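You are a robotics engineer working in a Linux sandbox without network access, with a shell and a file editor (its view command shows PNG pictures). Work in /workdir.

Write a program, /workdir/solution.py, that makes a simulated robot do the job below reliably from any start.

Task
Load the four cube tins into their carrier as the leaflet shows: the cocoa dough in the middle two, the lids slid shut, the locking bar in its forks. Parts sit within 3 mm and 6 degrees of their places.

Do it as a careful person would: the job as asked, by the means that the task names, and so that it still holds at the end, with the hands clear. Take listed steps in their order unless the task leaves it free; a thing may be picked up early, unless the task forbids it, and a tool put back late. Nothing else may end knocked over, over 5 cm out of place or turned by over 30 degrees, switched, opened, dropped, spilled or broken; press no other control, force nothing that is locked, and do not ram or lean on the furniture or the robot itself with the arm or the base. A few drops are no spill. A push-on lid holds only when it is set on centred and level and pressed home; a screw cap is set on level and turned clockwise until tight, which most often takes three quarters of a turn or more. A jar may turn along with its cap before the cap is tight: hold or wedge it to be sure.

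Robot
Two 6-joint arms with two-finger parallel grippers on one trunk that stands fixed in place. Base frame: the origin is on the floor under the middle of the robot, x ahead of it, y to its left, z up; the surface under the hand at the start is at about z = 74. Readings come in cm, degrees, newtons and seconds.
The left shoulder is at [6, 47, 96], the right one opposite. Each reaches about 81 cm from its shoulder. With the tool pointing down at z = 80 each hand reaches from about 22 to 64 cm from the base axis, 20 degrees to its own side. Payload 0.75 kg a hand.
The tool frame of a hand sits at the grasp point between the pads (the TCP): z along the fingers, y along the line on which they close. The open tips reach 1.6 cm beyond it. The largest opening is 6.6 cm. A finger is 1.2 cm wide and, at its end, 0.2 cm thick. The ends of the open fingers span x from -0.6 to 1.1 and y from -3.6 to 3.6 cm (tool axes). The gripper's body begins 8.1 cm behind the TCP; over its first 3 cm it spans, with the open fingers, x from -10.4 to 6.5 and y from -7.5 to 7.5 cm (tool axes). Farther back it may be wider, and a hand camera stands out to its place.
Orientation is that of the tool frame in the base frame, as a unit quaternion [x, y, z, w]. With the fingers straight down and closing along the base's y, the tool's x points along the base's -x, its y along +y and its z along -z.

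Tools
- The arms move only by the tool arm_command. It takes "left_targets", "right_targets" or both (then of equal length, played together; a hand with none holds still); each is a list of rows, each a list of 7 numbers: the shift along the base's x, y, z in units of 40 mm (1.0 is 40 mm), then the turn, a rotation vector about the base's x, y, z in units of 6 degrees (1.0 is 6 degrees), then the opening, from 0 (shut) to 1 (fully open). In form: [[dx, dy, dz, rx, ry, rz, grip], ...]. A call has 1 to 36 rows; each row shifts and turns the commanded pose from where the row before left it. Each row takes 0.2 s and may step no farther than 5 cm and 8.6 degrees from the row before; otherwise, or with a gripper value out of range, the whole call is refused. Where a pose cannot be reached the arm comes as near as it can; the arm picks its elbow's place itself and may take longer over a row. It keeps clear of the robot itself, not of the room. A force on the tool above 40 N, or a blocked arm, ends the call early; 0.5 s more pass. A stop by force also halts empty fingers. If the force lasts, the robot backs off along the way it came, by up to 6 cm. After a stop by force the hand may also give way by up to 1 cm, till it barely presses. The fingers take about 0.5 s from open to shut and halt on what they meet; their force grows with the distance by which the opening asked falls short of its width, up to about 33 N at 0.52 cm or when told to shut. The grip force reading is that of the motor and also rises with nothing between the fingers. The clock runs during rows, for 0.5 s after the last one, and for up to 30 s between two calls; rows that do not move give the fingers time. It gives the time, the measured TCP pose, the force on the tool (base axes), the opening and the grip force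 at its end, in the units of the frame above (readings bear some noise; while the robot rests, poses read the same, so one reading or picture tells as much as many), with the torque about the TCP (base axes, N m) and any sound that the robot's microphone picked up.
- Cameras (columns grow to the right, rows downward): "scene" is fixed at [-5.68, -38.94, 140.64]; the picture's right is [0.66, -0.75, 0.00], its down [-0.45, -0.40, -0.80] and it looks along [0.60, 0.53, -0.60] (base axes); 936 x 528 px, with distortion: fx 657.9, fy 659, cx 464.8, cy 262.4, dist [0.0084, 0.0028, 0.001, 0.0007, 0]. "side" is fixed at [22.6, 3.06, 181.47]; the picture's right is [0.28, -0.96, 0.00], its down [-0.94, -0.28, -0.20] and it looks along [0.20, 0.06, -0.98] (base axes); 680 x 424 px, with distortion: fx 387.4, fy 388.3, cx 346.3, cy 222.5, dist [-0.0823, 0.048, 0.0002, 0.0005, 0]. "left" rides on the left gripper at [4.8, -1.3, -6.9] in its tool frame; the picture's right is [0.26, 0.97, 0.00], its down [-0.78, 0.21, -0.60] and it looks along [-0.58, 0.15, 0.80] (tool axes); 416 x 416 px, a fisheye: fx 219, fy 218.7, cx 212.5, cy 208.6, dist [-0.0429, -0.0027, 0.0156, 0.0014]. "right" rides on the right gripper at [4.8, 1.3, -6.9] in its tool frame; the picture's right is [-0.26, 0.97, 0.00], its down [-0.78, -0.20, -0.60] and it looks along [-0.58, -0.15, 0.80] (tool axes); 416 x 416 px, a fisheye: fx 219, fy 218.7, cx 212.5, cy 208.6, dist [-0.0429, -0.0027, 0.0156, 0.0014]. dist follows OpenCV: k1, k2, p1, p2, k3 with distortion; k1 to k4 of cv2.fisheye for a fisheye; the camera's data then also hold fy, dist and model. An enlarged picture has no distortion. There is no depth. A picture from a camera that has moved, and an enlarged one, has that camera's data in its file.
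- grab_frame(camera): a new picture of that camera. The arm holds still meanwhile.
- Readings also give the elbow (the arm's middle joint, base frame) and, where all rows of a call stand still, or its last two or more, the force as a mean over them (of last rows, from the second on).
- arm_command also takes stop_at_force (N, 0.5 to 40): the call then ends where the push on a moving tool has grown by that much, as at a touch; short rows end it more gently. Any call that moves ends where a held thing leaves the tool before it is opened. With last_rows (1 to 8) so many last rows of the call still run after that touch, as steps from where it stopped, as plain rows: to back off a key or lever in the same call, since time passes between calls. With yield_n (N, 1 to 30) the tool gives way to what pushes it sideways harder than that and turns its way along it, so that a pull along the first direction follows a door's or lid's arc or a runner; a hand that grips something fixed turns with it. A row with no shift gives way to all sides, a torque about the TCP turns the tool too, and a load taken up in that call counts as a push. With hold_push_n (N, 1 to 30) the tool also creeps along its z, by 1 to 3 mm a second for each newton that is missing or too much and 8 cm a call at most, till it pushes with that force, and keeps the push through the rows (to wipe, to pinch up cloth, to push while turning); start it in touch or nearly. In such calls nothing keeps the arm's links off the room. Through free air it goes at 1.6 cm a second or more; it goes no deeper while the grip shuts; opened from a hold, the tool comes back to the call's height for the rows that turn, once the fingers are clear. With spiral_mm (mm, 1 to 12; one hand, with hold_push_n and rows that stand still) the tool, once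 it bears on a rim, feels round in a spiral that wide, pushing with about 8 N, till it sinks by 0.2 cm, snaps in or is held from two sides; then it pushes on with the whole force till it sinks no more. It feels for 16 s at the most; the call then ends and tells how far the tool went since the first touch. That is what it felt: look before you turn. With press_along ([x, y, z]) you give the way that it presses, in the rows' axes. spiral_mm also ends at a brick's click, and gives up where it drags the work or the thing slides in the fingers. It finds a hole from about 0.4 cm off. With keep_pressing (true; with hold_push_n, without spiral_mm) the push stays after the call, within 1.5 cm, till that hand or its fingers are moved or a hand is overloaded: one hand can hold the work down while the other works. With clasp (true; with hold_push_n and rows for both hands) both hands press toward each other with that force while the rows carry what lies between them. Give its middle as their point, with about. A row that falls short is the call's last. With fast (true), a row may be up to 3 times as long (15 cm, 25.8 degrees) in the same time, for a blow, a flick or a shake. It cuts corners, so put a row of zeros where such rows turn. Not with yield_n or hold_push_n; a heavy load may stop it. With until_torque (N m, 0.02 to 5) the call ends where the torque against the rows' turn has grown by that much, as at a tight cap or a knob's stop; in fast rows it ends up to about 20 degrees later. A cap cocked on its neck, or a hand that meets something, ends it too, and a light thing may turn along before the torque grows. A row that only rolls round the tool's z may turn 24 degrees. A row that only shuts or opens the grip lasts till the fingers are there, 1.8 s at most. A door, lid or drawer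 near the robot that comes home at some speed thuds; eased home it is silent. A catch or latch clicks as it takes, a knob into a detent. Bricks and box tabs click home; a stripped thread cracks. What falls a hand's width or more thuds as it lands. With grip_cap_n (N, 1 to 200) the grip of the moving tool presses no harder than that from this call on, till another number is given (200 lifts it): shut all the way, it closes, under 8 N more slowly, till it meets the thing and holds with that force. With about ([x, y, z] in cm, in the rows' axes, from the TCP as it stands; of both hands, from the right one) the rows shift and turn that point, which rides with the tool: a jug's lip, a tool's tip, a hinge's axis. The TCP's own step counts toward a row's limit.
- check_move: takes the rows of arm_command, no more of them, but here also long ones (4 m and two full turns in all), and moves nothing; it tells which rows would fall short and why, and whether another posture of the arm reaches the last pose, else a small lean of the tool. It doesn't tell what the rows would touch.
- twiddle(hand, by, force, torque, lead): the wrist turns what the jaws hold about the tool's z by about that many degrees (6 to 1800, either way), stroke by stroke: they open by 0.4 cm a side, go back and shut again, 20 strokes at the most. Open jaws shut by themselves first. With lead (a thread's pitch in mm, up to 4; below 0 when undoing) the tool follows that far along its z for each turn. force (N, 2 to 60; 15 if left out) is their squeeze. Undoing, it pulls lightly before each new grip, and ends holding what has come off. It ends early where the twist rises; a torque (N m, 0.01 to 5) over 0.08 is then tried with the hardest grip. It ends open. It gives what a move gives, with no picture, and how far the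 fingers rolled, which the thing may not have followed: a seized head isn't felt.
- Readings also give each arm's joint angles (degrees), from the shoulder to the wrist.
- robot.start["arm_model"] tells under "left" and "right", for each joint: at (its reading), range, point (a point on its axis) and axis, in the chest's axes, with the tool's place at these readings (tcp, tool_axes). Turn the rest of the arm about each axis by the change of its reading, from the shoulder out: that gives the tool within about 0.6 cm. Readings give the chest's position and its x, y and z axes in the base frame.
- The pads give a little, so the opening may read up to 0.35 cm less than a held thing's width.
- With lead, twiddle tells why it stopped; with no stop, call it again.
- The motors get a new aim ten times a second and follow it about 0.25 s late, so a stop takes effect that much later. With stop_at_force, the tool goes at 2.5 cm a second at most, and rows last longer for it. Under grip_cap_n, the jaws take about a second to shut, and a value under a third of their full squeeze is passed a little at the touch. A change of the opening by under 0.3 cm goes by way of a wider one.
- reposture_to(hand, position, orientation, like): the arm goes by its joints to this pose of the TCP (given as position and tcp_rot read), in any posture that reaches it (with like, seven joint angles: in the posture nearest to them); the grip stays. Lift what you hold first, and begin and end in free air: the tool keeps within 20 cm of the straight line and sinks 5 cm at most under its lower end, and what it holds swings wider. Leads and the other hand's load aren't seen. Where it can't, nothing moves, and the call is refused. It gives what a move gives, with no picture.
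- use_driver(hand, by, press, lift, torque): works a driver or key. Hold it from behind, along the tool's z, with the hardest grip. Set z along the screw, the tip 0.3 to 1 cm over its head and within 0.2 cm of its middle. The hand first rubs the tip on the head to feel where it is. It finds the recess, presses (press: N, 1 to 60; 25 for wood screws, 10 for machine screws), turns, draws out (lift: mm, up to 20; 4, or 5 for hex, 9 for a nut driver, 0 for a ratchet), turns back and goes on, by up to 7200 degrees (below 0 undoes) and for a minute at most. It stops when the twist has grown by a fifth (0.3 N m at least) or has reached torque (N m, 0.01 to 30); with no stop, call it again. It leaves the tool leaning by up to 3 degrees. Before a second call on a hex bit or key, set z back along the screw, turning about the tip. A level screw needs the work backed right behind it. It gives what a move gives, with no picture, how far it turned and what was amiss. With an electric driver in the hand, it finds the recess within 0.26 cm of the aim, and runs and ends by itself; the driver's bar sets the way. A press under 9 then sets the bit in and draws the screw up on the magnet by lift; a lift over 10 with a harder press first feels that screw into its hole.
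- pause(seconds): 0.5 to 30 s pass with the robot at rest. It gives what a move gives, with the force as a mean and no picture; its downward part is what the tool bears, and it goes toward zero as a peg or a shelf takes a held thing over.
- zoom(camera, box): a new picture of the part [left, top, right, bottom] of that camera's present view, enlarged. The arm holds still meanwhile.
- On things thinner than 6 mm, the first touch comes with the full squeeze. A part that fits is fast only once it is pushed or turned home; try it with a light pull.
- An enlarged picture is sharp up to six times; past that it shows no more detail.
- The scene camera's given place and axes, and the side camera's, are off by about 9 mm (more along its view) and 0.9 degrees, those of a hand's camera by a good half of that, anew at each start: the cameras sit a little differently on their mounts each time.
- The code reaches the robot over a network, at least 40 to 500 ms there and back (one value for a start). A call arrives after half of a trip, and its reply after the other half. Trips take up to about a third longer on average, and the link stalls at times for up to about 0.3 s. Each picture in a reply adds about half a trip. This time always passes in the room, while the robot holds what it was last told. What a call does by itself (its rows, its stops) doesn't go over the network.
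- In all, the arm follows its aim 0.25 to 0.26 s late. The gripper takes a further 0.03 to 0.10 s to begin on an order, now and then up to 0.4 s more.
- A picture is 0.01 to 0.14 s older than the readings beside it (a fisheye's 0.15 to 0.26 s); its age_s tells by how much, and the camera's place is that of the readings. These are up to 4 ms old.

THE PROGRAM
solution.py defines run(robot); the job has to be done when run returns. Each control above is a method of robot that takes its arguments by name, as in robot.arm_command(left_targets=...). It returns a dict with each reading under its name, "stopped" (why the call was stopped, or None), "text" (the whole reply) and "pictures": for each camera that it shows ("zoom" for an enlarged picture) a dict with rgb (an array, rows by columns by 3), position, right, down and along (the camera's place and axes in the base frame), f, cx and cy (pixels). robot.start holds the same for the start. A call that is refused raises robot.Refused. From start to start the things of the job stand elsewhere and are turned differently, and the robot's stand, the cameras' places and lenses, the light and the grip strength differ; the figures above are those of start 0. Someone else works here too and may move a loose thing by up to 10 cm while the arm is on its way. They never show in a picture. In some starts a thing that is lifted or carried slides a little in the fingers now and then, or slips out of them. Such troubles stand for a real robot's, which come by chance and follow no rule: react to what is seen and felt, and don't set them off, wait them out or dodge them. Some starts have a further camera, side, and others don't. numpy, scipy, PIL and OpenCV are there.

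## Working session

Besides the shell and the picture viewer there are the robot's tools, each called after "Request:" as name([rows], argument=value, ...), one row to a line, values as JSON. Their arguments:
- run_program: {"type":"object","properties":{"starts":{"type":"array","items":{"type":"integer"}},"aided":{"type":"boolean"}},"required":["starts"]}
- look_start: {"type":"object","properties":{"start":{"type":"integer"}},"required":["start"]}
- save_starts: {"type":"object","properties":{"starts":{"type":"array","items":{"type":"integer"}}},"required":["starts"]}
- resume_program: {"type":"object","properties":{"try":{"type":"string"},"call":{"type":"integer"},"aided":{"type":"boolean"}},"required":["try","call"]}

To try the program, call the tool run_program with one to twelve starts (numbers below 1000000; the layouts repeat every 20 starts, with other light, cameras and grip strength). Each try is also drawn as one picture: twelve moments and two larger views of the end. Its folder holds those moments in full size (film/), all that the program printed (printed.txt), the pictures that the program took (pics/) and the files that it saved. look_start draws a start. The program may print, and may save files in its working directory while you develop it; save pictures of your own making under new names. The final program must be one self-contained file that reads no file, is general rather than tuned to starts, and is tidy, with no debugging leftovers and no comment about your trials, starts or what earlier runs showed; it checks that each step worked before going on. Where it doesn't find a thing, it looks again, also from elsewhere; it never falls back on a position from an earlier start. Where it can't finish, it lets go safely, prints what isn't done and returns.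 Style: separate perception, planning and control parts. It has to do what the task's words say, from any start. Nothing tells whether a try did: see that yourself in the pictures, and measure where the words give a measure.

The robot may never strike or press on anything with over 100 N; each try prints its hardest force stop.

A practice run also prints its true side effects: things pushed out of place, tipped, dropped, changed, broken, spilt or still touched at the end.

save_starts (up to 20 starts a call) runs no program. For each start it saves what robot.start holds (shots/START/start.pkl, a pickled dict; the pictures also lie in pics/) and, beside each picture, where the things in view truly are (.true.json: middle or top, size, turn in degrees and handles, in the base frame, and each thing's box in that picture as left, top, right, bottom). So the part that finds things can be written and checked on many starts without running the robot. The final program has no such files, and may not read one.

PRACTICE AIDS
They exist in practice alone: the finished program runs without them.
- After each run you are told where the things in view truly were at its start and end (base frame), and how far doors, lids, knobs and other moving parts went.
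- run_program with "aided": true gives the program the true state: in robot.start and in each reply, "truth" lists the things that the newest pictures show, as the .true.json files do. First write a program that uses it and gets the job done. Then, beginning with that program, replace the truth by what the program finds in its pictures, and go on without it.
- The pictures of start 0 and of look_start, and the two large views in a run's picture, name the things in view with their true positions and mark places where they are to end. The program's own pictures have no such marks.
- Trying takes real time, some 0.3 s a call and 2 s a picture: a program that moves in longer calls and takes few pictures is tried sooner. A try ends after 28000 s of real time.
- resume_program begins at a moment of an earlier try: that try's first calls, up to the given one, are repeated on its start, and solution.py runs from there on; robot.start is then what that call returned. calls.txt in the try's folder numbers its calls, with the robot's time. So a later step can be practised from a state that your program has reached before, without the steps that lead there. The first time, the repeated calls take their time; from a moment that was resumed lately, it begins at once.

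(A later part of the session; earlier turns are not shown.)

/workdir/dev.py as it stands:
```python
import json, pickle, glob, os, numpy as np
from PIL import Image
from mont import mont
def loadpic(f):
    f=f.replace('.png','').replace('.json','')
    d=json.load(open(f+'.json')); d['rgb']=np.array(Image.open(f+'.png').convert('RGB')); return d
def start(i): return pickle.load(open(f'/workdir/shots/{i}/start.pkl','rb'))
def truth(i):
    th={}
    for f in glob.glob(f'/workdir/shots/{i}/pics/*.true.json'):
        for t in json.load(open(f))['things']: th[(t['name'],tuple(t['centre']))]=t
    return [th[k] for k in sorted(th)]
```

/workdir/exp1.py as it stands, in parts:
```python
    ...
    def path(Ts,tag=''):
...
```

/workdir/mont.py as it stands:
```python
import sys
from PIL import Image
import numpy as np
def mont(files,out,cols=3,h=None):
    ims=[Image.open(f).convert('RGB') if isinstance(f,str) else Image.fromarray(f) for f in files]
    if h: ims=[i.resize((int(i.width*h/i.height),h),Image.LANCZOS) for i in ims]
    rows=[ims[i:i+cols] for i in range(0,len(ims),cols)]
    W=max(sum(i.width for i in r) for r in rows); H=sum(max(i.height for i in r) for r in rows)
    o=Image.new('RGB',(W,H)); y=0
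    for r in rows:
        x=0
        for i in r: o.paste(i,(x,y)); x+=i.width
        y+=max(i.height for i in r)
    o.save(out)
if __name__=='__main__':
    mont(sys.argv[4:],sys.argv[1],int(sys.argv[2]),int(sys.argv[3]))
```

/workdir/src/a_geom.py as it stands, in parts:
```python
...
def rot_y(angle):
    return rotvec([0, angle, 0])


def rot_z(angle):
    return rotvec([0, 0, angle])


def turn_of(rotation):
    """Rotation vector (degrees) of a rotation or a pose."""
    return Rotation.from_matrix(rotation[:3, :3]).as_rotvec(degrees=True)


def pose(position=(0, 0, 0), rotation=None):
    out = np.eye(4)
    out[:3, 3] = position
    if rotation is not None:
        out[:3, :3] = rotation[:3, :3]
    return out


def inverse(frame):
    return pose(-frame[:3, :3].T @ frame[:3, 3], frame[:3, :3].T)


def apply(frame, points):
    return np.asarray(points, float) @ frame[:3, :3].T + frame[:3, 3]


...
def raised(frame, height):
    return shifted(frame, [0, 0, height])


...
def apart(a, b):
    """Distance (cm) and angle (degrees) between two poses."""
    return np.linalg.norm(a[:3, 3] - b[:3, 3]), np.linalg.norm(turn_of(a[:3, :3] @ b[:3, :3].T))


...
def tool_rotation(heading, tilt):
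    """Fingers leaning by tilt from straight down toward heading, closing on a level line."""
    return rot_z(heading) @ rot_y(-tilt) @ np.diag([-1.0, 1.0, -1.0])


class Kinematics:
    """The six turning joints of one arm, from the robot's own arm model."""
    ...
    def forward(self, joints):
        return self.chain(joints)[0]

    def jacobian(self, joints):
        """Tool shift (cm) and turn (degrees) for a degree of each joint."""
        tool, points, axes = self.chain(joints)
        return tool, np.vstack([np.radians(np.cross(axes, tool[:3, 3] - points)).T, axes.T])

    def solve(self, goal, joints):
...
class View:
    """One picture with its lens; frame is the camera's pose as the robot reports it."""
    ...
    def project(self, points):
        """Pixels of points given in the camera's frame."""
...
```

```bash
cd /workdir; cat > t4.py <<'E'
import pickle,sys,numpy as np
from dev import *
exec(open('src/a_geom.py').read())
np.set_printoptions(precision=2,suppress=True,linewidth=200,floatmode='fixed',sign=' ')
img=np.full((900,1500,3),255,np.uint8)
for n in (0,1):
    s=start(n);K=Kinematics(s['arm_model']['left'],pose([0,0,96]))
    print(K.span,K.hand_length,s['left_tcp_rot'])
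    L=pickle.load(open(f'runs/004_start{n}/log.pkl','rb'))
    E=[];TT=[]
    for tag,qc,qm,q,T,Tm,f,t in L:
        _,J=K.jacobian(qm)
        tau=np.degrees(J[:3]).T@np.array(f)/100+J[3:].T@np.array(t)
        E.append(qm-qc);TT.append(tau)
        if tag=='dith': print(qm-qc,tau,Tm[:3,3]-T[:3,3])
    E=np.array(E);TT=np.array(TT)
    for sl in (slice(0,66),slice(66,None)):
        for j in range(6):
            a=np.polyfit(TT[sl,j],E[sl,j],1); print(n,j,a,'res',np.std(E[sl,j]-np.polyval(a,TT[sl,j])).round(3),'sd',E[sl,j].std().round(3),np.percentile(E[sl,j],[5,95]),np.percentile(TT[sl,j],[5,95]))
E
python3 t4.py
```

```text
60.583442438784495 19.97763499516398 [-0.002, 1.0, -0.009, -0.011]
[ 0.55  0.93  0.12 -1.11  1.21  1.52] [ 0.05  1.74  0.97  0.10 -0.10 -0.06] [-0.40  0.14 -0.89]
[ 0.57  0.79  0.00 -1.41  1.17  1.38] [ 0.15  1.05  0.05  0.02 -0.31 -0.02] [-0.29  0.08 -0.67]
[ 0.56  0.62 -0.04 -1.57  1.18  1.69] [ 0.59  0.27 -1.30 -0.09 -0.75  0.01] [-0.22  0.08 -0.48]
[ 0.44  1.01 -0.23 -1.58  1.12  1.63] [ 0.26  0.01 -2.57 -0.26 -1.16  0.05] [-0.12  0.13 -0.71]
[ 0.44  0.58 -0.00 -1.43  1.02  1.51] [ 0.17  0.04 -0.58 -0.06 -0.27 -0.01] [-0.19  0.12 -0.47]
[ 0.29  1.90 -0.59 -1.00  1.18  0.89] [ 1.12  0.16 -1.66 -0.08 -1.67  0.02] [-0.20  0.26 -1.74]
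[ 0.37  1.89 -0.75 -0.83  1.19  0.58] [ 1.40 -0.06 -2.69 -0.17 -2.51  0.07] [-0.24  0.12 -1.65]
[ 0.41  1.21 -0.61 -0.94  1.40  0.55] [-1.17  0.48  1.58  0.19  1.22  0.04] [-0.23  0.13 -0.96]
[ 0.37  1.75 -0.56 -1.03  1.18  0.94] [ 0.22 -0.20 -1.68 -0.20 -1.31  0.05] [-0.24  0.18 -1.58]
[ 0.46  1.15 -0.67 -0.69  1.45  0.66] [ 0.52 -0.89 -1.54 -0.33 -0.95 -0.06] [-0.29  0.05 -0.90]
0 0 [ 0.12  0.45] res 0.091 sd 0.126 [ 0.24  0.63] [-0.93  1.26]
0 1 [ 0.42  0.29] res 0.454 sd 0.701 [-0.34  1.43] [-1.83  3.08]
0 2 [ 0.19  0.19] res 0.167 sd 0.446 [-0.43  0.90] [-2.84  3.02]
0 3 [-0.07 -1.38] res 0.304 sd 0.304 [-1.94 -0.89] [-0.30  0.37]
0 4 [-0.07  1.03] res 0.215 sd 0.231 [ 0.63  1.38] [-1.73  1.54]
0 5 [ 0.47  1.49] res 0.286 sd 0.288 [ 1.02  1.96] [-0.09  0.10]
0 0 [ 0.05  0.34] res 0.102 sd 0.127 [ 0.15  0.53] [-2.25  2.51]
0 1 [ 0.30  1.30] res 0.645 sd 0.768 [ 0.50  2.72] [-1.39  3.03]
0 2 [ 0.12 -0.49] res 0.351 sd 0.461 [-1.19  0.21] [-3.26  3.63]
0 3 [-0.33 -0.69] res 0.26 sd 0.273 [-1.08 -0.24] [-0.27  0.49]
0 4 [ 0.00  1.20] res 0.295 sd 0.295 [ 0.75  1.67] [-3.70  3.07]
0 5 [ 1.22  0.37] res 0.264 sd 0.275 [-0.09  0.87] [-0.08  0.09]
60.5886411430039 19.972636280671612 [0.001, 1.0, 0.007, -0.004]
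[-0.36  0.31  0.71  1.36 -0.57 -1.72] [ 0.45  1.76 -0.60 -0.02 -0.77 -0.03] [-0.35  0.25 -0.75]
[-0.33 -0.08  1.04  1.43 -0.75 -1.71] [ 0.32  1.57  1.98  0.30  0.49 -0.02] [-0.46  0.24 -0.59]
[-0.50 -0.57  1.00  1.65 -0.54 -1.84] [-0.25  0.41  1.27  0.08  0.45 -0.02] [-0.37  0.37 -0.18]
[-0.47 -0.13  0.91  1.62 -0.91 -1.87] [ 0.21  1.14  0.66  0.22 -0.14  0.07] [-0.34  0.24 -0.48]
[-0.25  0.18  0.64  0.67 -0.60 -0.72] [ 0.20  0.88 -1.49 -0.10 -0.98  0.03] [-0.25  0.18 -0.54]
[-0.16  0.47  1.66  0.27 -1.19 -0.12] [ 1.14  0.85 -2.05 -0.08 -2.14  0.04] [-0.32  0.25 -1.59]
[-0.18  0.40  1.60  0.08 -1.03  0.00] [ 0.78  0.65 -0.98  0.11 -1.24  0.06] [-0.27  0.31 -1.46]
[-0.11  0.05  1.67  0.08 -1.06 -0.01] [ 0.90 -0.31 -2.22 -0.20 -1.72  0.05] [-0.29  0.22 -1.10]
[-0.10  0.19  2.12  0.62 -1.20 -0.68] [ 0.43  1.86  0.90  0.25 -0.12 -0.02] [-0.52  0.25 -1.64]
[-0.07 -0.30  1.52  0.51 -1.00 -0.49] [ 0.52 -0.05 -0.45 -0.04 -0.45 -0.02] [-0.32  0.07 -0.67]
1 0 [ 0.23 -0.34] res 0.165 sd 0.227 [-0.64  0.02] [-0.96  1.08]
1 1 [ 0.50 -0.50] res 0.381 sd 0.717 [-1.15  0.74] [-1.57  2.34]
1 2 [ 0.17  0.92] res 0.204 sd 0.386 [ 0.36  1.52] [-2.43  2.62]
1 3 [-0.26  1.32] res 0.397 sd 0.399 [ 0.67  1.91] [-0.21  0.29]
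1 4 [-0.15 -0.69] res 0.252 sd 0.294 [-1.12 -0.15] [-1.45  1.29]
1 5 [ 2.18 -1.54] res 0.45 sd 0.47 [-2.23 -0.66] [-0.08  0.10]
1 0 [ 0.04 -0.16] res 0.137 sd 0.146 [-0.37  0.09] [-1.91  2.26]
1 1 [ 0.38 -0.18] res 0.668 sd 0.799 [-1.18  1.23] [-0.72  3.03]
1 2 [ 0.16  1.83] res 0.398 sd 0.522 [ 0.87  2.65] [-3.13  2.87]
1 3 [ 0.00  0.39] res 0.32 sd 0.32 [-0.09  0.83] [-0.24  0.35]
1 4 [-0.05 -1.18] res 0.277 sd 0.292 [-1.68 -0.73] [-3.18  2.43]
1 5 [ 0.64 -0.29] res 0.368 sd 0.369 [-0.89  0.24] [-0.07  0.09]
```

```bash
cd /workdir; cat > src/c_arm0.py <<'E'

PLAY = np.array([0.25, 1.6, 1.1, 0.3, 0.3, 0.3])
class Arm:
    def __init__(self, robot, side):
        self.robot, self.side = robot, side
        s = robot.start
        self.kin = Kinematics(s["arm_model"][side], pose(s["chest position"], np.array(s["chest axes"]).T))
        self.read(s)
        self.command = pose(self.tool[:3, 3], tool_rotation(0, 0))
        self.grip = 1.0
        self.slack = np.zeros(6)
    def read(self, r):
        k = self.side + "_"
        self.reply = r
        self.tool = pose(r[k + "position"], Rotation.from_quat(r[k + "tcp_rot"]).as_matrix())
        self.joints = self.kin.solve(self.tool, np.array(r[k + "joint angles"])[self.kin.live])
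        self.width, self.force = r[k + "width"], np.array(r[k + "force"])
    def send(self, goals, grip=None, step=3.0, **kw):
        if grip is not None: self.grip = grip
        rows = []
        for goal in goals:
            a = self.command
            d, w = apart(a, goal)
            n = int(max(1, np.ceil(d / step), np.ceil(w / 7)))
            rows += [[*((goal[:3, 3] - a[:3, 3]) / n / 4), *(turn_of(goal[:3, :3] @ a[:3, :3].T) / n / 6), self.grip]] * n
            self.command = goal
        before = self.joints
        self.read(self.robot.arm_command(**{self.side + "_targets": rows}, **kw))
        lag = self.joints - self.kin.solve(self.command, self.joints)
        moved = self.joints - before
        self.slack = np.where(np.abs(moved) > 0.15, lag + np.sign(moved) * PLAY / 2, np.clip(self.slack, lag - PLAY / 2, lag + PLAY / 2))
        if self.reply['stopped']: print('STOP', self.reply['stopped'])
    def go(self, goal, tries=1, tol=0.1, **kw):
        for k in range(tries):
            q = self.kin.solve(goal, self.joints)
            self.send([self.kin.forward(q - self.slack + np.clip((q - self.joints) / 0.1, -1, 1) * PLAY / 2)], **kw)
            print(self.side, k, goal[:3, 3].round(1), (self.tool[:3, 3] - goal[:3, 3]).round(2), (self.joints - q).round(2), self.force, self.width)
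            if apart(self.tool, goal)[0] < tol: break
E
cat > exp2.py <<'E'

import pickle
from PIL import Image
def run(robot):
    R=Arm(robot,'right'); L=Arm(robot,'left')
    def z(cam,box,name):
        p=robot.zoom(camera=cam,box=[int(b) for b in box])['pictures']['zoom']
        Image.fromarray(p['rgb']).save(name+'.png'); pickle.dump(p,open(name+'.pkl','wb'))
    def grab(cam,name):
        p=robot.grab_frame(camera=cam)['pictures'][cam]
        Image.fromarray(p['rgb']).save(name+'.png'); pickle.dump(p,open(name+'.pkl','wb'))
    S=View(robot.start['pictures']['scene'])
    def zs(P,name):
        u=S.project(apply(inverse(S.frame),P)); z('scene',[u[0]-75,u[1]-42,u[0]+75,u[1]+42],name)
    lid=pose([42.2,-5.7,74],rot_z(-20))
    G=lid@pose([-3.0,0,1.2],tool_rotation(0,35))@pose([0,0,-1.0])
    R.go(raised(G,6),3)
    grab('right','r0'); z('right',[100,40,300,240],'r1')
    R.go(raised(G,2),4,grip=0.8)
    grab('right','r2'); zs(G[:3,3],'s0')
    R.go(raised(G,.5),4,step=0.5)
    grab('right','r3'); zs(G[:3,3],'s1')
    R.send([R.command],grip=0.0); print(R.reply['text'])
    grab('right','r4'); zs(G[:3,3],'s2')
    R.go(raised(G,8),1,step=1)
    grab('right','r5'); zs(R.tool[:3,3],'s3')
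    H=inverse(raised(G,.5))@lid
    for i,(P,Rm) in enumerate([([36,-10,100],tool_rotation(-30,35)),([36,-10,100],rot_z(35)@rot_y(30)@tool_rotation(0,35)),([36,-10,100],rot_z(35)@rot_y(60)@tool_rotation(0,35)),
           ([36,-10,100],rot_z(35)@rot_y(40)@tool_rotation(90,35)),([36,-10,100],rot_z(35)@rot_y(75)@tool_rotation(90,35)),([36,-10,100],rot_z(35)@rot_y(125)@tool_rotation(90,35)),([36,-10,100],rot_z(35)@rot_y(65)@tool_rotation(90,35)),([36,-10,100],rot_z(35)@rot_y(65)@tool_rotation(140,35)),([36,-10,100],rot_z(35)@rot_y(40)@tool_rotation(178,35))]):
        R.go(pose(P,Rm),1); print(R.joints)
        zs((R.tool@H)[:3,3],f'u{i}')
E
cat src/a_geom.py src/c_arm0.py exp2.py > solution.py
```

```text
(no output)
```

Request:
run_program(starts=[0])

```text
start 0: the program ran to its end; ended at 39 s after 40 calls; force stops 0; side effects: cube lid0 is still touched; picture: runs/005_start0/film.png
truly, at the start (base frame, cm): tin carrier middle [60.6, 17.5, 77.2], turned -86.0 degrees; cube tin middle [43.7, 40.1, 76.7], turned -114.0 degrees; frozen plain dough roll middle [47.2, 25.8, 76.4], turned -85.0 degrees; sliding lid middle [42.2, -5.7, 75.4], turned -110.0 degrees; cube tin middle [47.5, 48.8, 76.7], turned -84.0 degrees; frozen cocoa dough roll middle [48.5, 11.8, 76.4], turned -15.0 degrees; sliding lid middle [40.8, -15.8, 75.4], turned -113.0 degrees; cube tin middle [54.4, 40.8, 76.7], turned -92.0 degrees; frozen cocoa dough roll middle [49.1, 4.9, 76.4], turned 55.0 degrees; sliding lid middle [64.9, -8.4, 75.4], turned -103.0 degrees; cube tin middle [57.3, 54.0, 76.7], turned -98.0 degrees; frozen plain dough roll middle [47.9, 18.8, 76.4], turned 125.0 degrees; sliding lid middle [53.2, -9.7, 75.4], turned -67.0 degrees;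 locking bar middle [68.6, 20.3, 74.8], turned -88.0 degrees; valve cage middle [46.5, -28.5, 75.5], turned -90.0 degrees; valve ball middle [48.5, -36.1, 75.5], turned -90.0 degrees
truly, at the end (base frame, cm): tin carrier middle [60.6, 17.5, 77.2], turned -86.0 degrees; cube tin middle [43.7, 40.1, 76.7], turned -114.0 degrees; frozen plain dough roll middle [47.2, 25.8, 76.4], turned -85.0 degrees; sliding lid middle [30.6, -9.8, 109.3], turned 69.0 degrees; cube tin middle [47.5, 48.8, 76.7], turned -84.0 degrees; frozen cocoa dough roll middle [48.5, 11.8, 76.4], turned -15.0 degrees; sliding lid middle [40.8, -15.8, 75.4], turned -113.0 degrees; cube tin middle [54.4, 40.8, 76.7], turned -92.0 degrees; frozen cocoa dough roll middle [49.1, 4.9, 76.4], turned 55.0 degrees; sliding lid middle [64.9, -8.4, 75.4], turned -103.0 degrees; cube tin middle [57.3, 54.0, 76.7], turned -98.0 degrees; frozen plain dough roll middle [47.9, 18.8, 76.4], turned 125.0 degrees; sliding lid middle [53.2, -9.7, 75.4], turned -67.0 degrees; locking bar middle [68.6, 20.3, 74.8], turned -88.0 degrees; feed cup middle [25.0, 89.0, 76.5], turned -90.0 degrees; valve cage middle [46.5, -28.5, 75.5], turned -90.0 degrees
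, -0.3, -0.3]
left_mean force: [-0.29, -0.02, -0.25]
left_torque: [0.01, -0.04, -0.01]
left_width: 6.62
left_finger_force: 0.0
left_joint angles: [-42.2, 1.8, 0.0, 90.6, 0.0, 89.1, -42.0]
left_elbow: [11.17, 51.51, 125.76]
right_position: [38.95, -4.23, 76.65]
right_tcp_rot: [0.165, 0.939, -0.047, 0.299]
right_force: [-0.6, 0.0, 1.2]
right_mean force: [-1.09, -2.23, 1.73]
right_torque: [-0.3, 0.0, -0.12]
right_width: 2.67
right_finger_force: 32.9
right_joint angles: [64.6, 50.8, 0.0, 74.6, -42.3, 58.3, 108.7]
right_elbow: [17.78, -22.44, 110.4]
right joints allow a turn about the tool's z of: [60.0, -280.0]
chest position: [0.0, -0.0, 96.0]
chest axes: [[1.0, 0.0, 0.0], [0.0, 1.0, 0.0], [0.0, 0.0, 1.0]]
right 0 [38.8 -4.5 84. ] [-0.04  0.17 -0.06] [ 0.09  0.39 -0.67  0.24  0.4  -0.44] [ 0.4 -0.2 -6.5] 2.67
right 0 [ 36. -10. 100.] [-0.13 -0.2  -0.21] [ 0.02 -0.07  0.52  0.07  0.12 -0.24] [-0.2  0.2 -6. ] 2.67
[ 64.84379707  23.74833316  75.65616933 -34.87256812  85.54055921
  98.81122572]
right 0 [ 36. -10. 100.] [0.28 0.15 1.87] [-0.01 -1.49 -1.11 -0.33 -0.02  0.84] [ -8.6 -10.7  -5.2] 2.67
[51.54154301 18.9006907  72.59563415 -1.75643962 81.12706244 17.52867267]
right 0 [ 36. -10. 100.] [ 0.42  0.57 -1.66] [-0.09  1.03  1.17  0.22 -0.85  0.07] [-14.1 -15.6  -5.6] 2.67
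[ 48.48395793  50.426147    28.063151     7.46907977 125.14889419
  16.83523505]
right 0 [ 36. -10. 100.] [-0.04 -0.03  0.91] [ 0.05 -0.16 -1.6   0.48  1.11  2.13] [-17.1 -12.   -4.9] 2.67
[ 36.72537884  48.0845488   38.240056    44.42100788 123.14456598
 -59.24080482]
right 0 [ 36. -10. 100.] [0.28 4.75 0.13] [ 0.07 -2.74  7.85 -2.85 -1.57 -5.  ] [-6.1 -4.   2.3] 2.67
[ 36.03086778  67.25611626  16.08986655  75.33117673 124.43415689
 -17.87110253]
right 0 [ 36. -10. 100.] [0.31 4.75 0.17] [ -0.26  -2.31 -16.62 -39.76  -1.46 -47.96] [-6.1 -3.   2.8] 2.67
[ 35.99997112  67.69220406  15.19006432  75.73828257 124.54162421
 -17.31086047]
right 0 [ 36. -10. 100.] [0.22 4.83 1.46] [-0.    3.11 -2.25  7.2  -1.75 11.73] [-3.3 -2.1  3.1] 2.67
[ 35.98203278  66.72322379  14.7516018   76.88208683 124.25335611
 -15.20559071]
right 0 [ 36. -10. 100.] [ 1.18 -0.65  7.35] [ -9.97 -16.51  42.3  -11.75  -3.08 -17.95] [14.5  8.8 -3.5] 2.67
[ 28.92143147  47.69349435  59.29833673  94.12741671 122.92087413
 -60.44043443]
right 0 [ 36. -10. 100.] [-3.83 -2.27  5.96] [-11.17 -29.11  73.74 -10.49  -0.54  -7.43] [13.9  8.6 -4.9] 2.67
[ 31.03149023  40.89109763  75.73501756  87.75637397 125.45846998
 -85.44310917]
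```

```bash
cd /workdir/runs/005_start0; head -32 printed.txt; python3 ../../mont.py /workdir/pics/m.png 4 330 r0.png r1.png r2.png r3.png r4.png r5.png s1.png s2.png;  python3 ../../mont.py /workdir/pics/m2.png 3 350 u?.png
```

```text
right 0 [38.8 -4.5 82. ] [-0.31 -0.22 -0.56] [ 0.1   0.42  0.22  0.5   0.24 -0.87] [ -5.4 -11.6   2.2] 6.6
right 1 [38.8 -4.5 82. ] [ 0.09 -0.08 -0.19] [-0.07  0.32 -0.15 -0.17  0.12 -0.03] [ 0.2  1.4 -5.7] 6.6
right 2 [38.8 -4.5 82. ] [ 0.06 -0.1   0.05] [-0.1  -0.09  0.06  0.03  0.09  0.01] [ 7.1 13.8 -5.5] 6.6
right 0 [38.8 -4.5 78. ] [0.07 0.05 0.25] [-0.   -0.27  0.06 -0.17 -0.01  0.2 ] [0.7 2.5 2.7] 5.3
right 1 [38.8 -4.5 78. ] [-0.   -0.04 -0.1 ] [-0.02  0.04  0.13 -0.06 -0.15  0.16] [-2.3 -6.3  2.8] 5.3
right 2 [38.8 -4.5 78. ] [-0.06 -0.02  0.02] [-0.    0.07 -0.28  0.43  0.43 -0.41] [-2.3 -6.  -1.6] 5.3
right 0 [38.8 -4.5 76.5] [-0.05 -0.15 -0.2 ] [ 0.03  0.09  0.34 -0.27 -0.11  0.29] [-2.4 -5.1  3.9] 5.3
right 1 [38.8 -4.5 76.5] [0.01 0.16 0.  ] [ 0.06  0.    0.   -0.16 -0.37  0.06] [-0.8 -0.7 -5.3] 5.3
right 2 [38.8 -4.5 76.5] [-0.08 -0.19  0.06] [ 0.03 -0.08  0.06  0.14  0.59 -0.06] [-1.  -4.5 -1. ] 5.3
right 3 [38.8 -4.5 76.5] [0.02 0.21 0.07] [ 0.07 -0.04 -0.08 -0.15 -0.34  0.16] [-2.  -1.7  2. ] 5.3
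time_s: 15.5
left_position: [32.94, 71.38, 104.57]
left_tcp_rot: [-0.002, 1.0, -0.009, -0.01]
left_force: [0.5, -0.3, -0.3]
left_mean force: [-0.29, -0.02, -0.25]
left_torque: [0.01, -0.04, -0.01]
left_width: 6.62
left_finger_force: 0.0
left_joint angles: [-42.2, 1.8, 0.0, 90.6, 0.0, 89.1, -42.0]
left_elbow: [11.17, 51.51, 125.76]
right_position: [38.95, -4.23, 76.65]
right_tcp_rot: [0.165, 0.939, -0.047, 0.299]
right_force: [-0.6, 0.0, 1.2]
right_mean force: [-1.09, -2.23, 1.73]
right_torque: [-0.3, 0.0, -0.12]
right_width: 2.67
right_finger_force: 32.9
right_joint angles: [64.6, 50.8, 0.0, 74.6, -42.3, 58.3, 108.7]
right_elbow: [17.78, -22.44, 110.4]
right joints allow a turn about the tool's z of: [60.0, -280.0]
chest position: [0.0, -0.0, 96.0]
chest axes: [[1.0, 0.0, 0.0], [0.0, 1.0, 0.0], [0.0, 0.0, 1.0]]
```

View /workdir/pics/m.png

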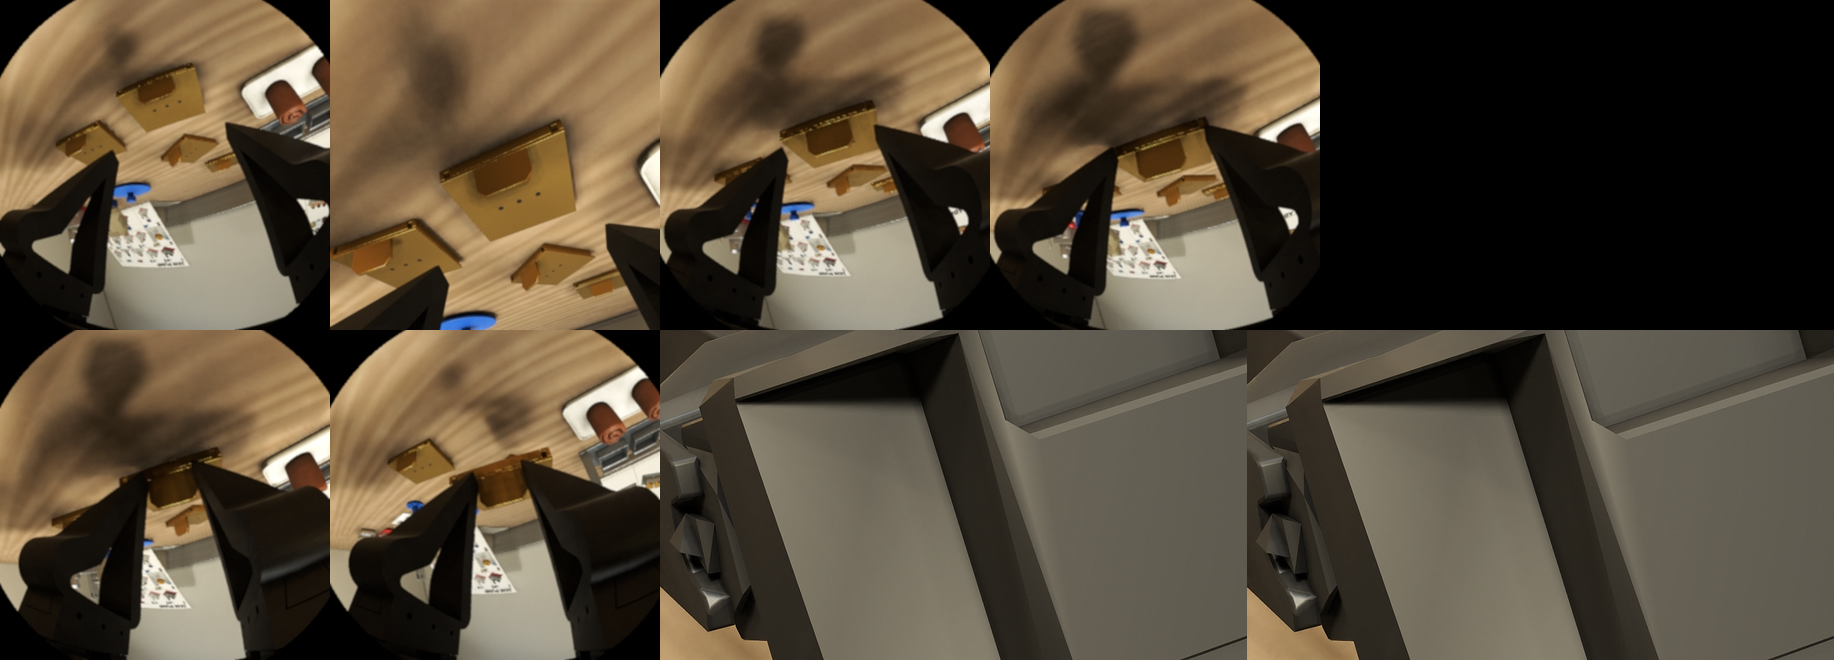

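View /workdir/pics/m2.png

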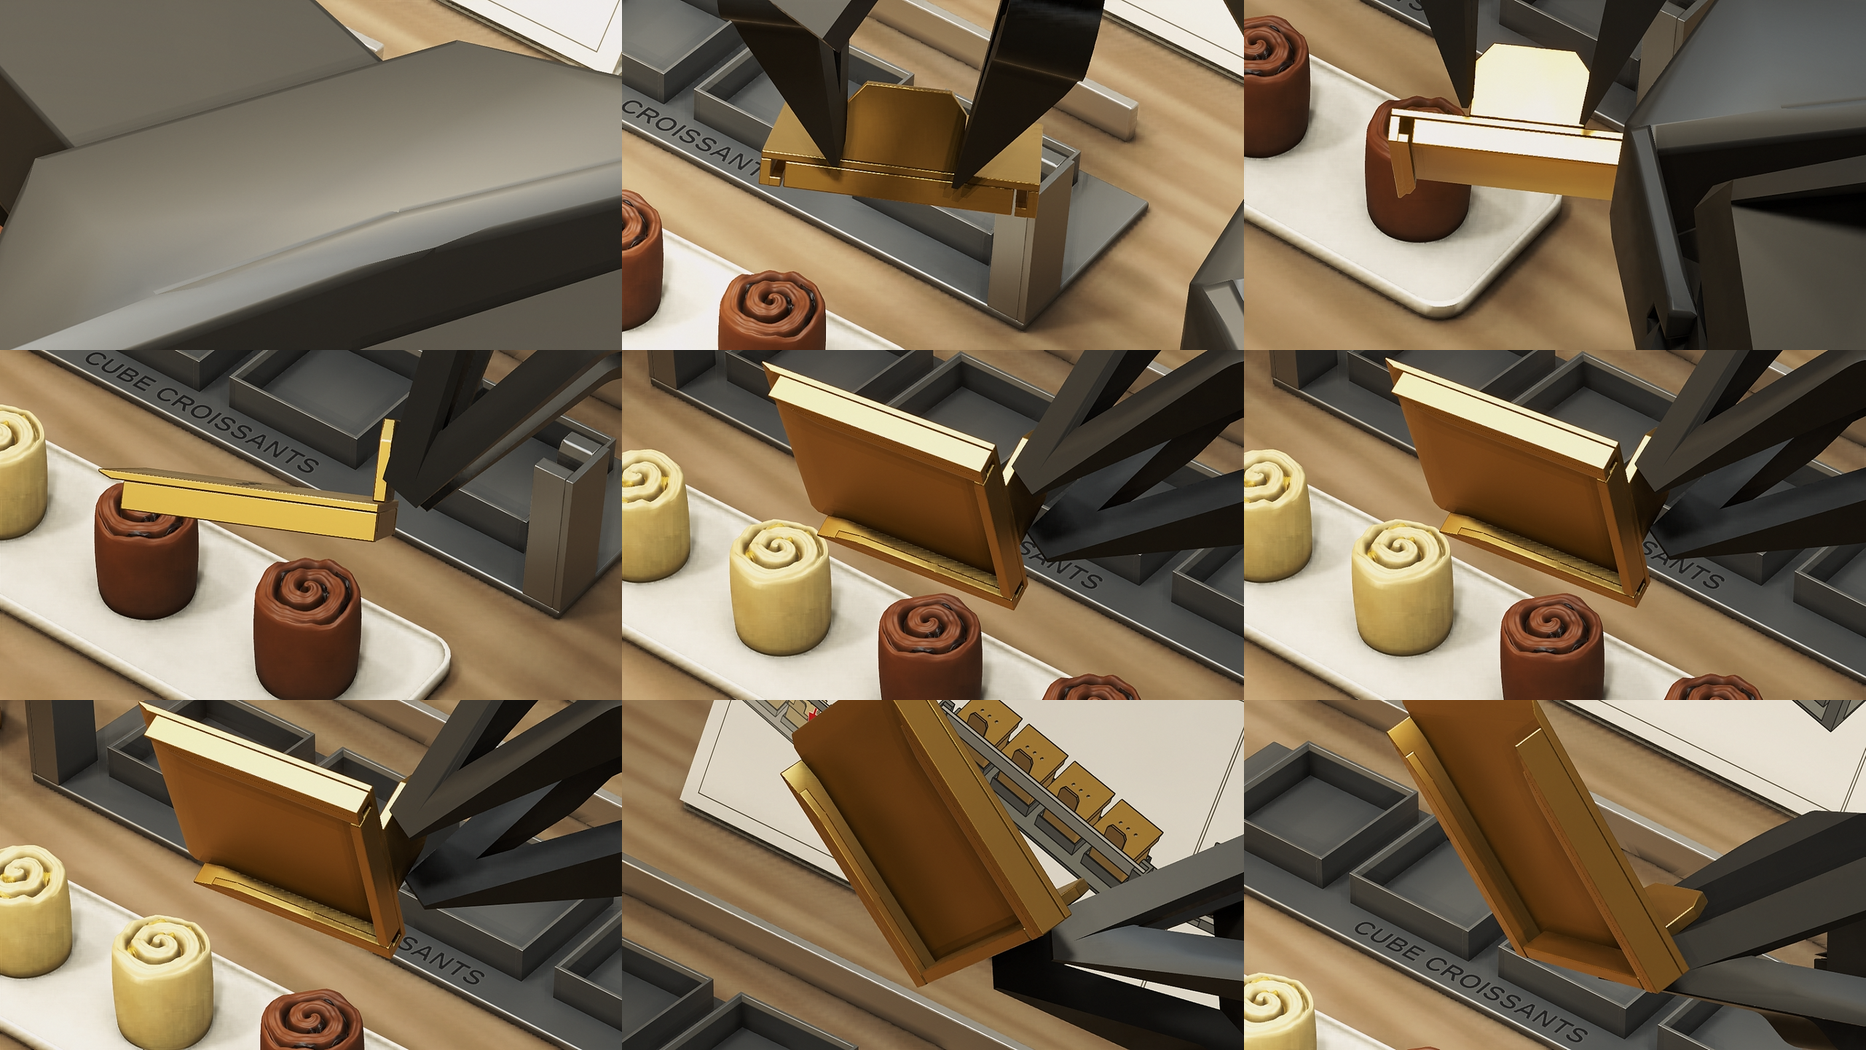

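```bash
cd /workdir/runs/005_start0; python3 - <<'E'
import sys; sys.path.insert(0,'/workdir')
from mont import mont
from PIL import Image
import numpy as np
def c(f,b,k): 
    i=Image.open(f).crop(b); return np.array(i.resize((int(i.width*k),int(i.height*k)),Image.BICUBIC))
mont([c('u2.png',(200,50,600,310),2),c('u3.png',(130,90,630,300),2),c('u5.png',(270,220,630,400),2.5),c('u7.png',(210,20,510,260),2.5),c('u1.png',(190,110,650,340),2)],'/workdir/pics/m.png',2)
E
```

```text
(no output)
```

View /workdir/pics/m.png

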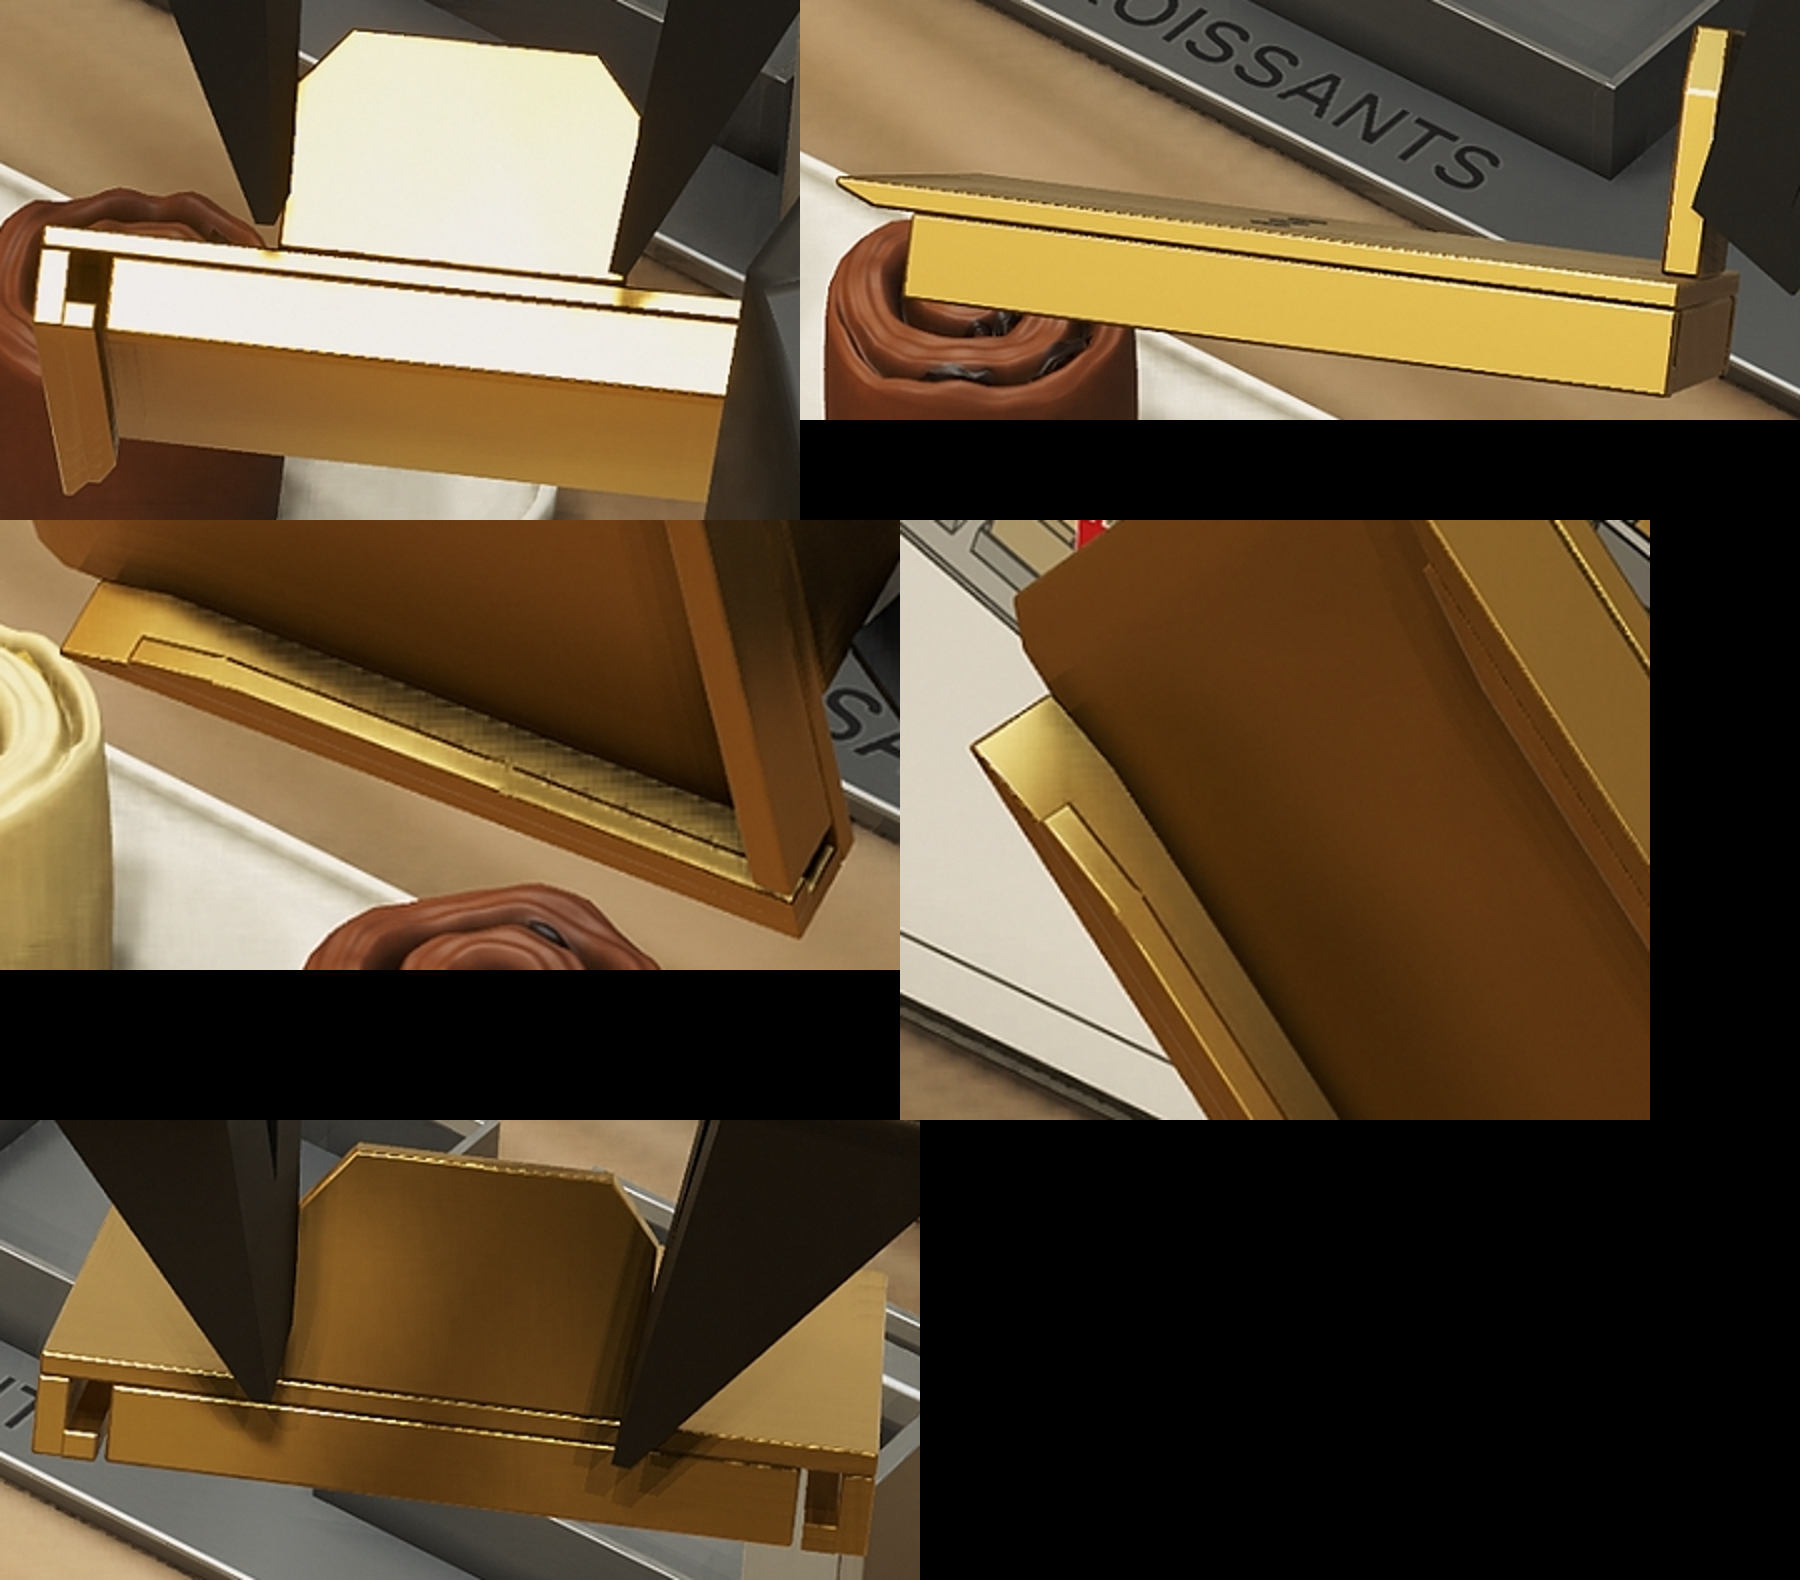

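```bash
cd /workdir; sed -i 's/^            print(self.side, k.*$/            pass/' src/c_arm0.py; cat > exp3.py <<'E'

import pickle
from PIL import Image
def run(robot):
    R=Arm(robot,'right'); L=Arm(robot,'left')
    def sv(p,name):
        p['L']=L.tool;p['R']=R.tool;p['qL']=L.joints;p['wL']=L.width;p['wR']=R.width
        Image.fromarray(p['rgb']).save(name+'.png'); pickle.dump(p,open(name+'.pkl','wb')); return View(p)
    def z(cam,box,name): return sv(robot.zoom(camera=cam,box=[int(b) for b in box])['pictures']['zoom'],name)
    def grab(cam,name): return sv(robot.grab_frame(camera=cam)['pictures'][cam],name)
    S=View(robot.start['pictures']['scene'])
    def zs(P,name):
        u=S.project(apply(inverse(S.frame),P)); z('scene',[u[0]-75,u[1]-42,u[0]+75,u[1]+42],name)
    first=abs(L.tool[1,3]-71.38)<.1
    if first:
        for i,(Rm,g) in enumerate([(rot_z(35)@rot_y(35)@tool_rotation(0,0),.3),(rot_z(35)@rot_y(35)@tool_rotation(90,0),0),(rot_z(35)@rot_y(35)@tool_rotation(55,0),1)]):
            R.go(pose([34,-12,95],Rm),1,grip=g); zs(apply(R.tool,[0,0,-1]),f'f{i}')
        R.go(pose([35,-30,100],tool_rotation(0,0)))
        tin=pose([43.7,40.1,74],rot_z(-24))
        L.go(pose([36,45,95],tool_rotation(-24,30)))
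        for i,(P,h,t) in enumerate([([-3,0,9.0],0,60),([-2,0,9],0,30),([0,0,9],0,0),([3,0,10],30,0)]):
            L.go(tin@pose(P,tool_rotation(h,t)),2); v=grab('left',f't{i}')
            u=v.project(apply(inverse(v.frame)@tin,[0,0,4])); z('left',[u[0]-100,max(0,u[1]-100),u[0]+100,u[1]+100],f't{i}a')
            u=v.project(apply(inverse(v.frame)@tin,[-2.8,2.8,5.3])); z('left',[u[0]-30,u[1]-30,u[0]+30,u[1]+30],f't{i}b')
    L.go(pose([45,25,95],tool_rotation(0,20)))
    for g in (1,.8,.6,.42,.2,.1,0.0):
        L.send([L.command],grip=g); L.send([L.command]); grab('left',f'g{int(g*100):03d}'); z('left',[100,90,330,300],f'g{int(g*100):03d}z')
    L.grip=1
    k=0
    for P,h,t in [([55,28,90],0,0),([57,28,86],0,20),([56,28,86],0,40),([56,20,86],0,40),([57,20,86],0,20),([56,12,86],0,25),([56,12,86],0,45),([56,6,86],0,45),([55,6,86],0,30),([58,6,90],0,45),([55,17,92],-30,20),([55,17,88],30,20),([60,22,88],-60,20),([60,24,88],-90,20),([56,20,86],0,40),([57,28,86],0,20)]:
        L.go(pose(P,tool_rotation(h,t)),2); grab('left',f'c{k:02d}'); k+=1
E
cat src/a_geom.py src/c_arm0.py exp3.py > solution.py
```

```text
(no output)
```

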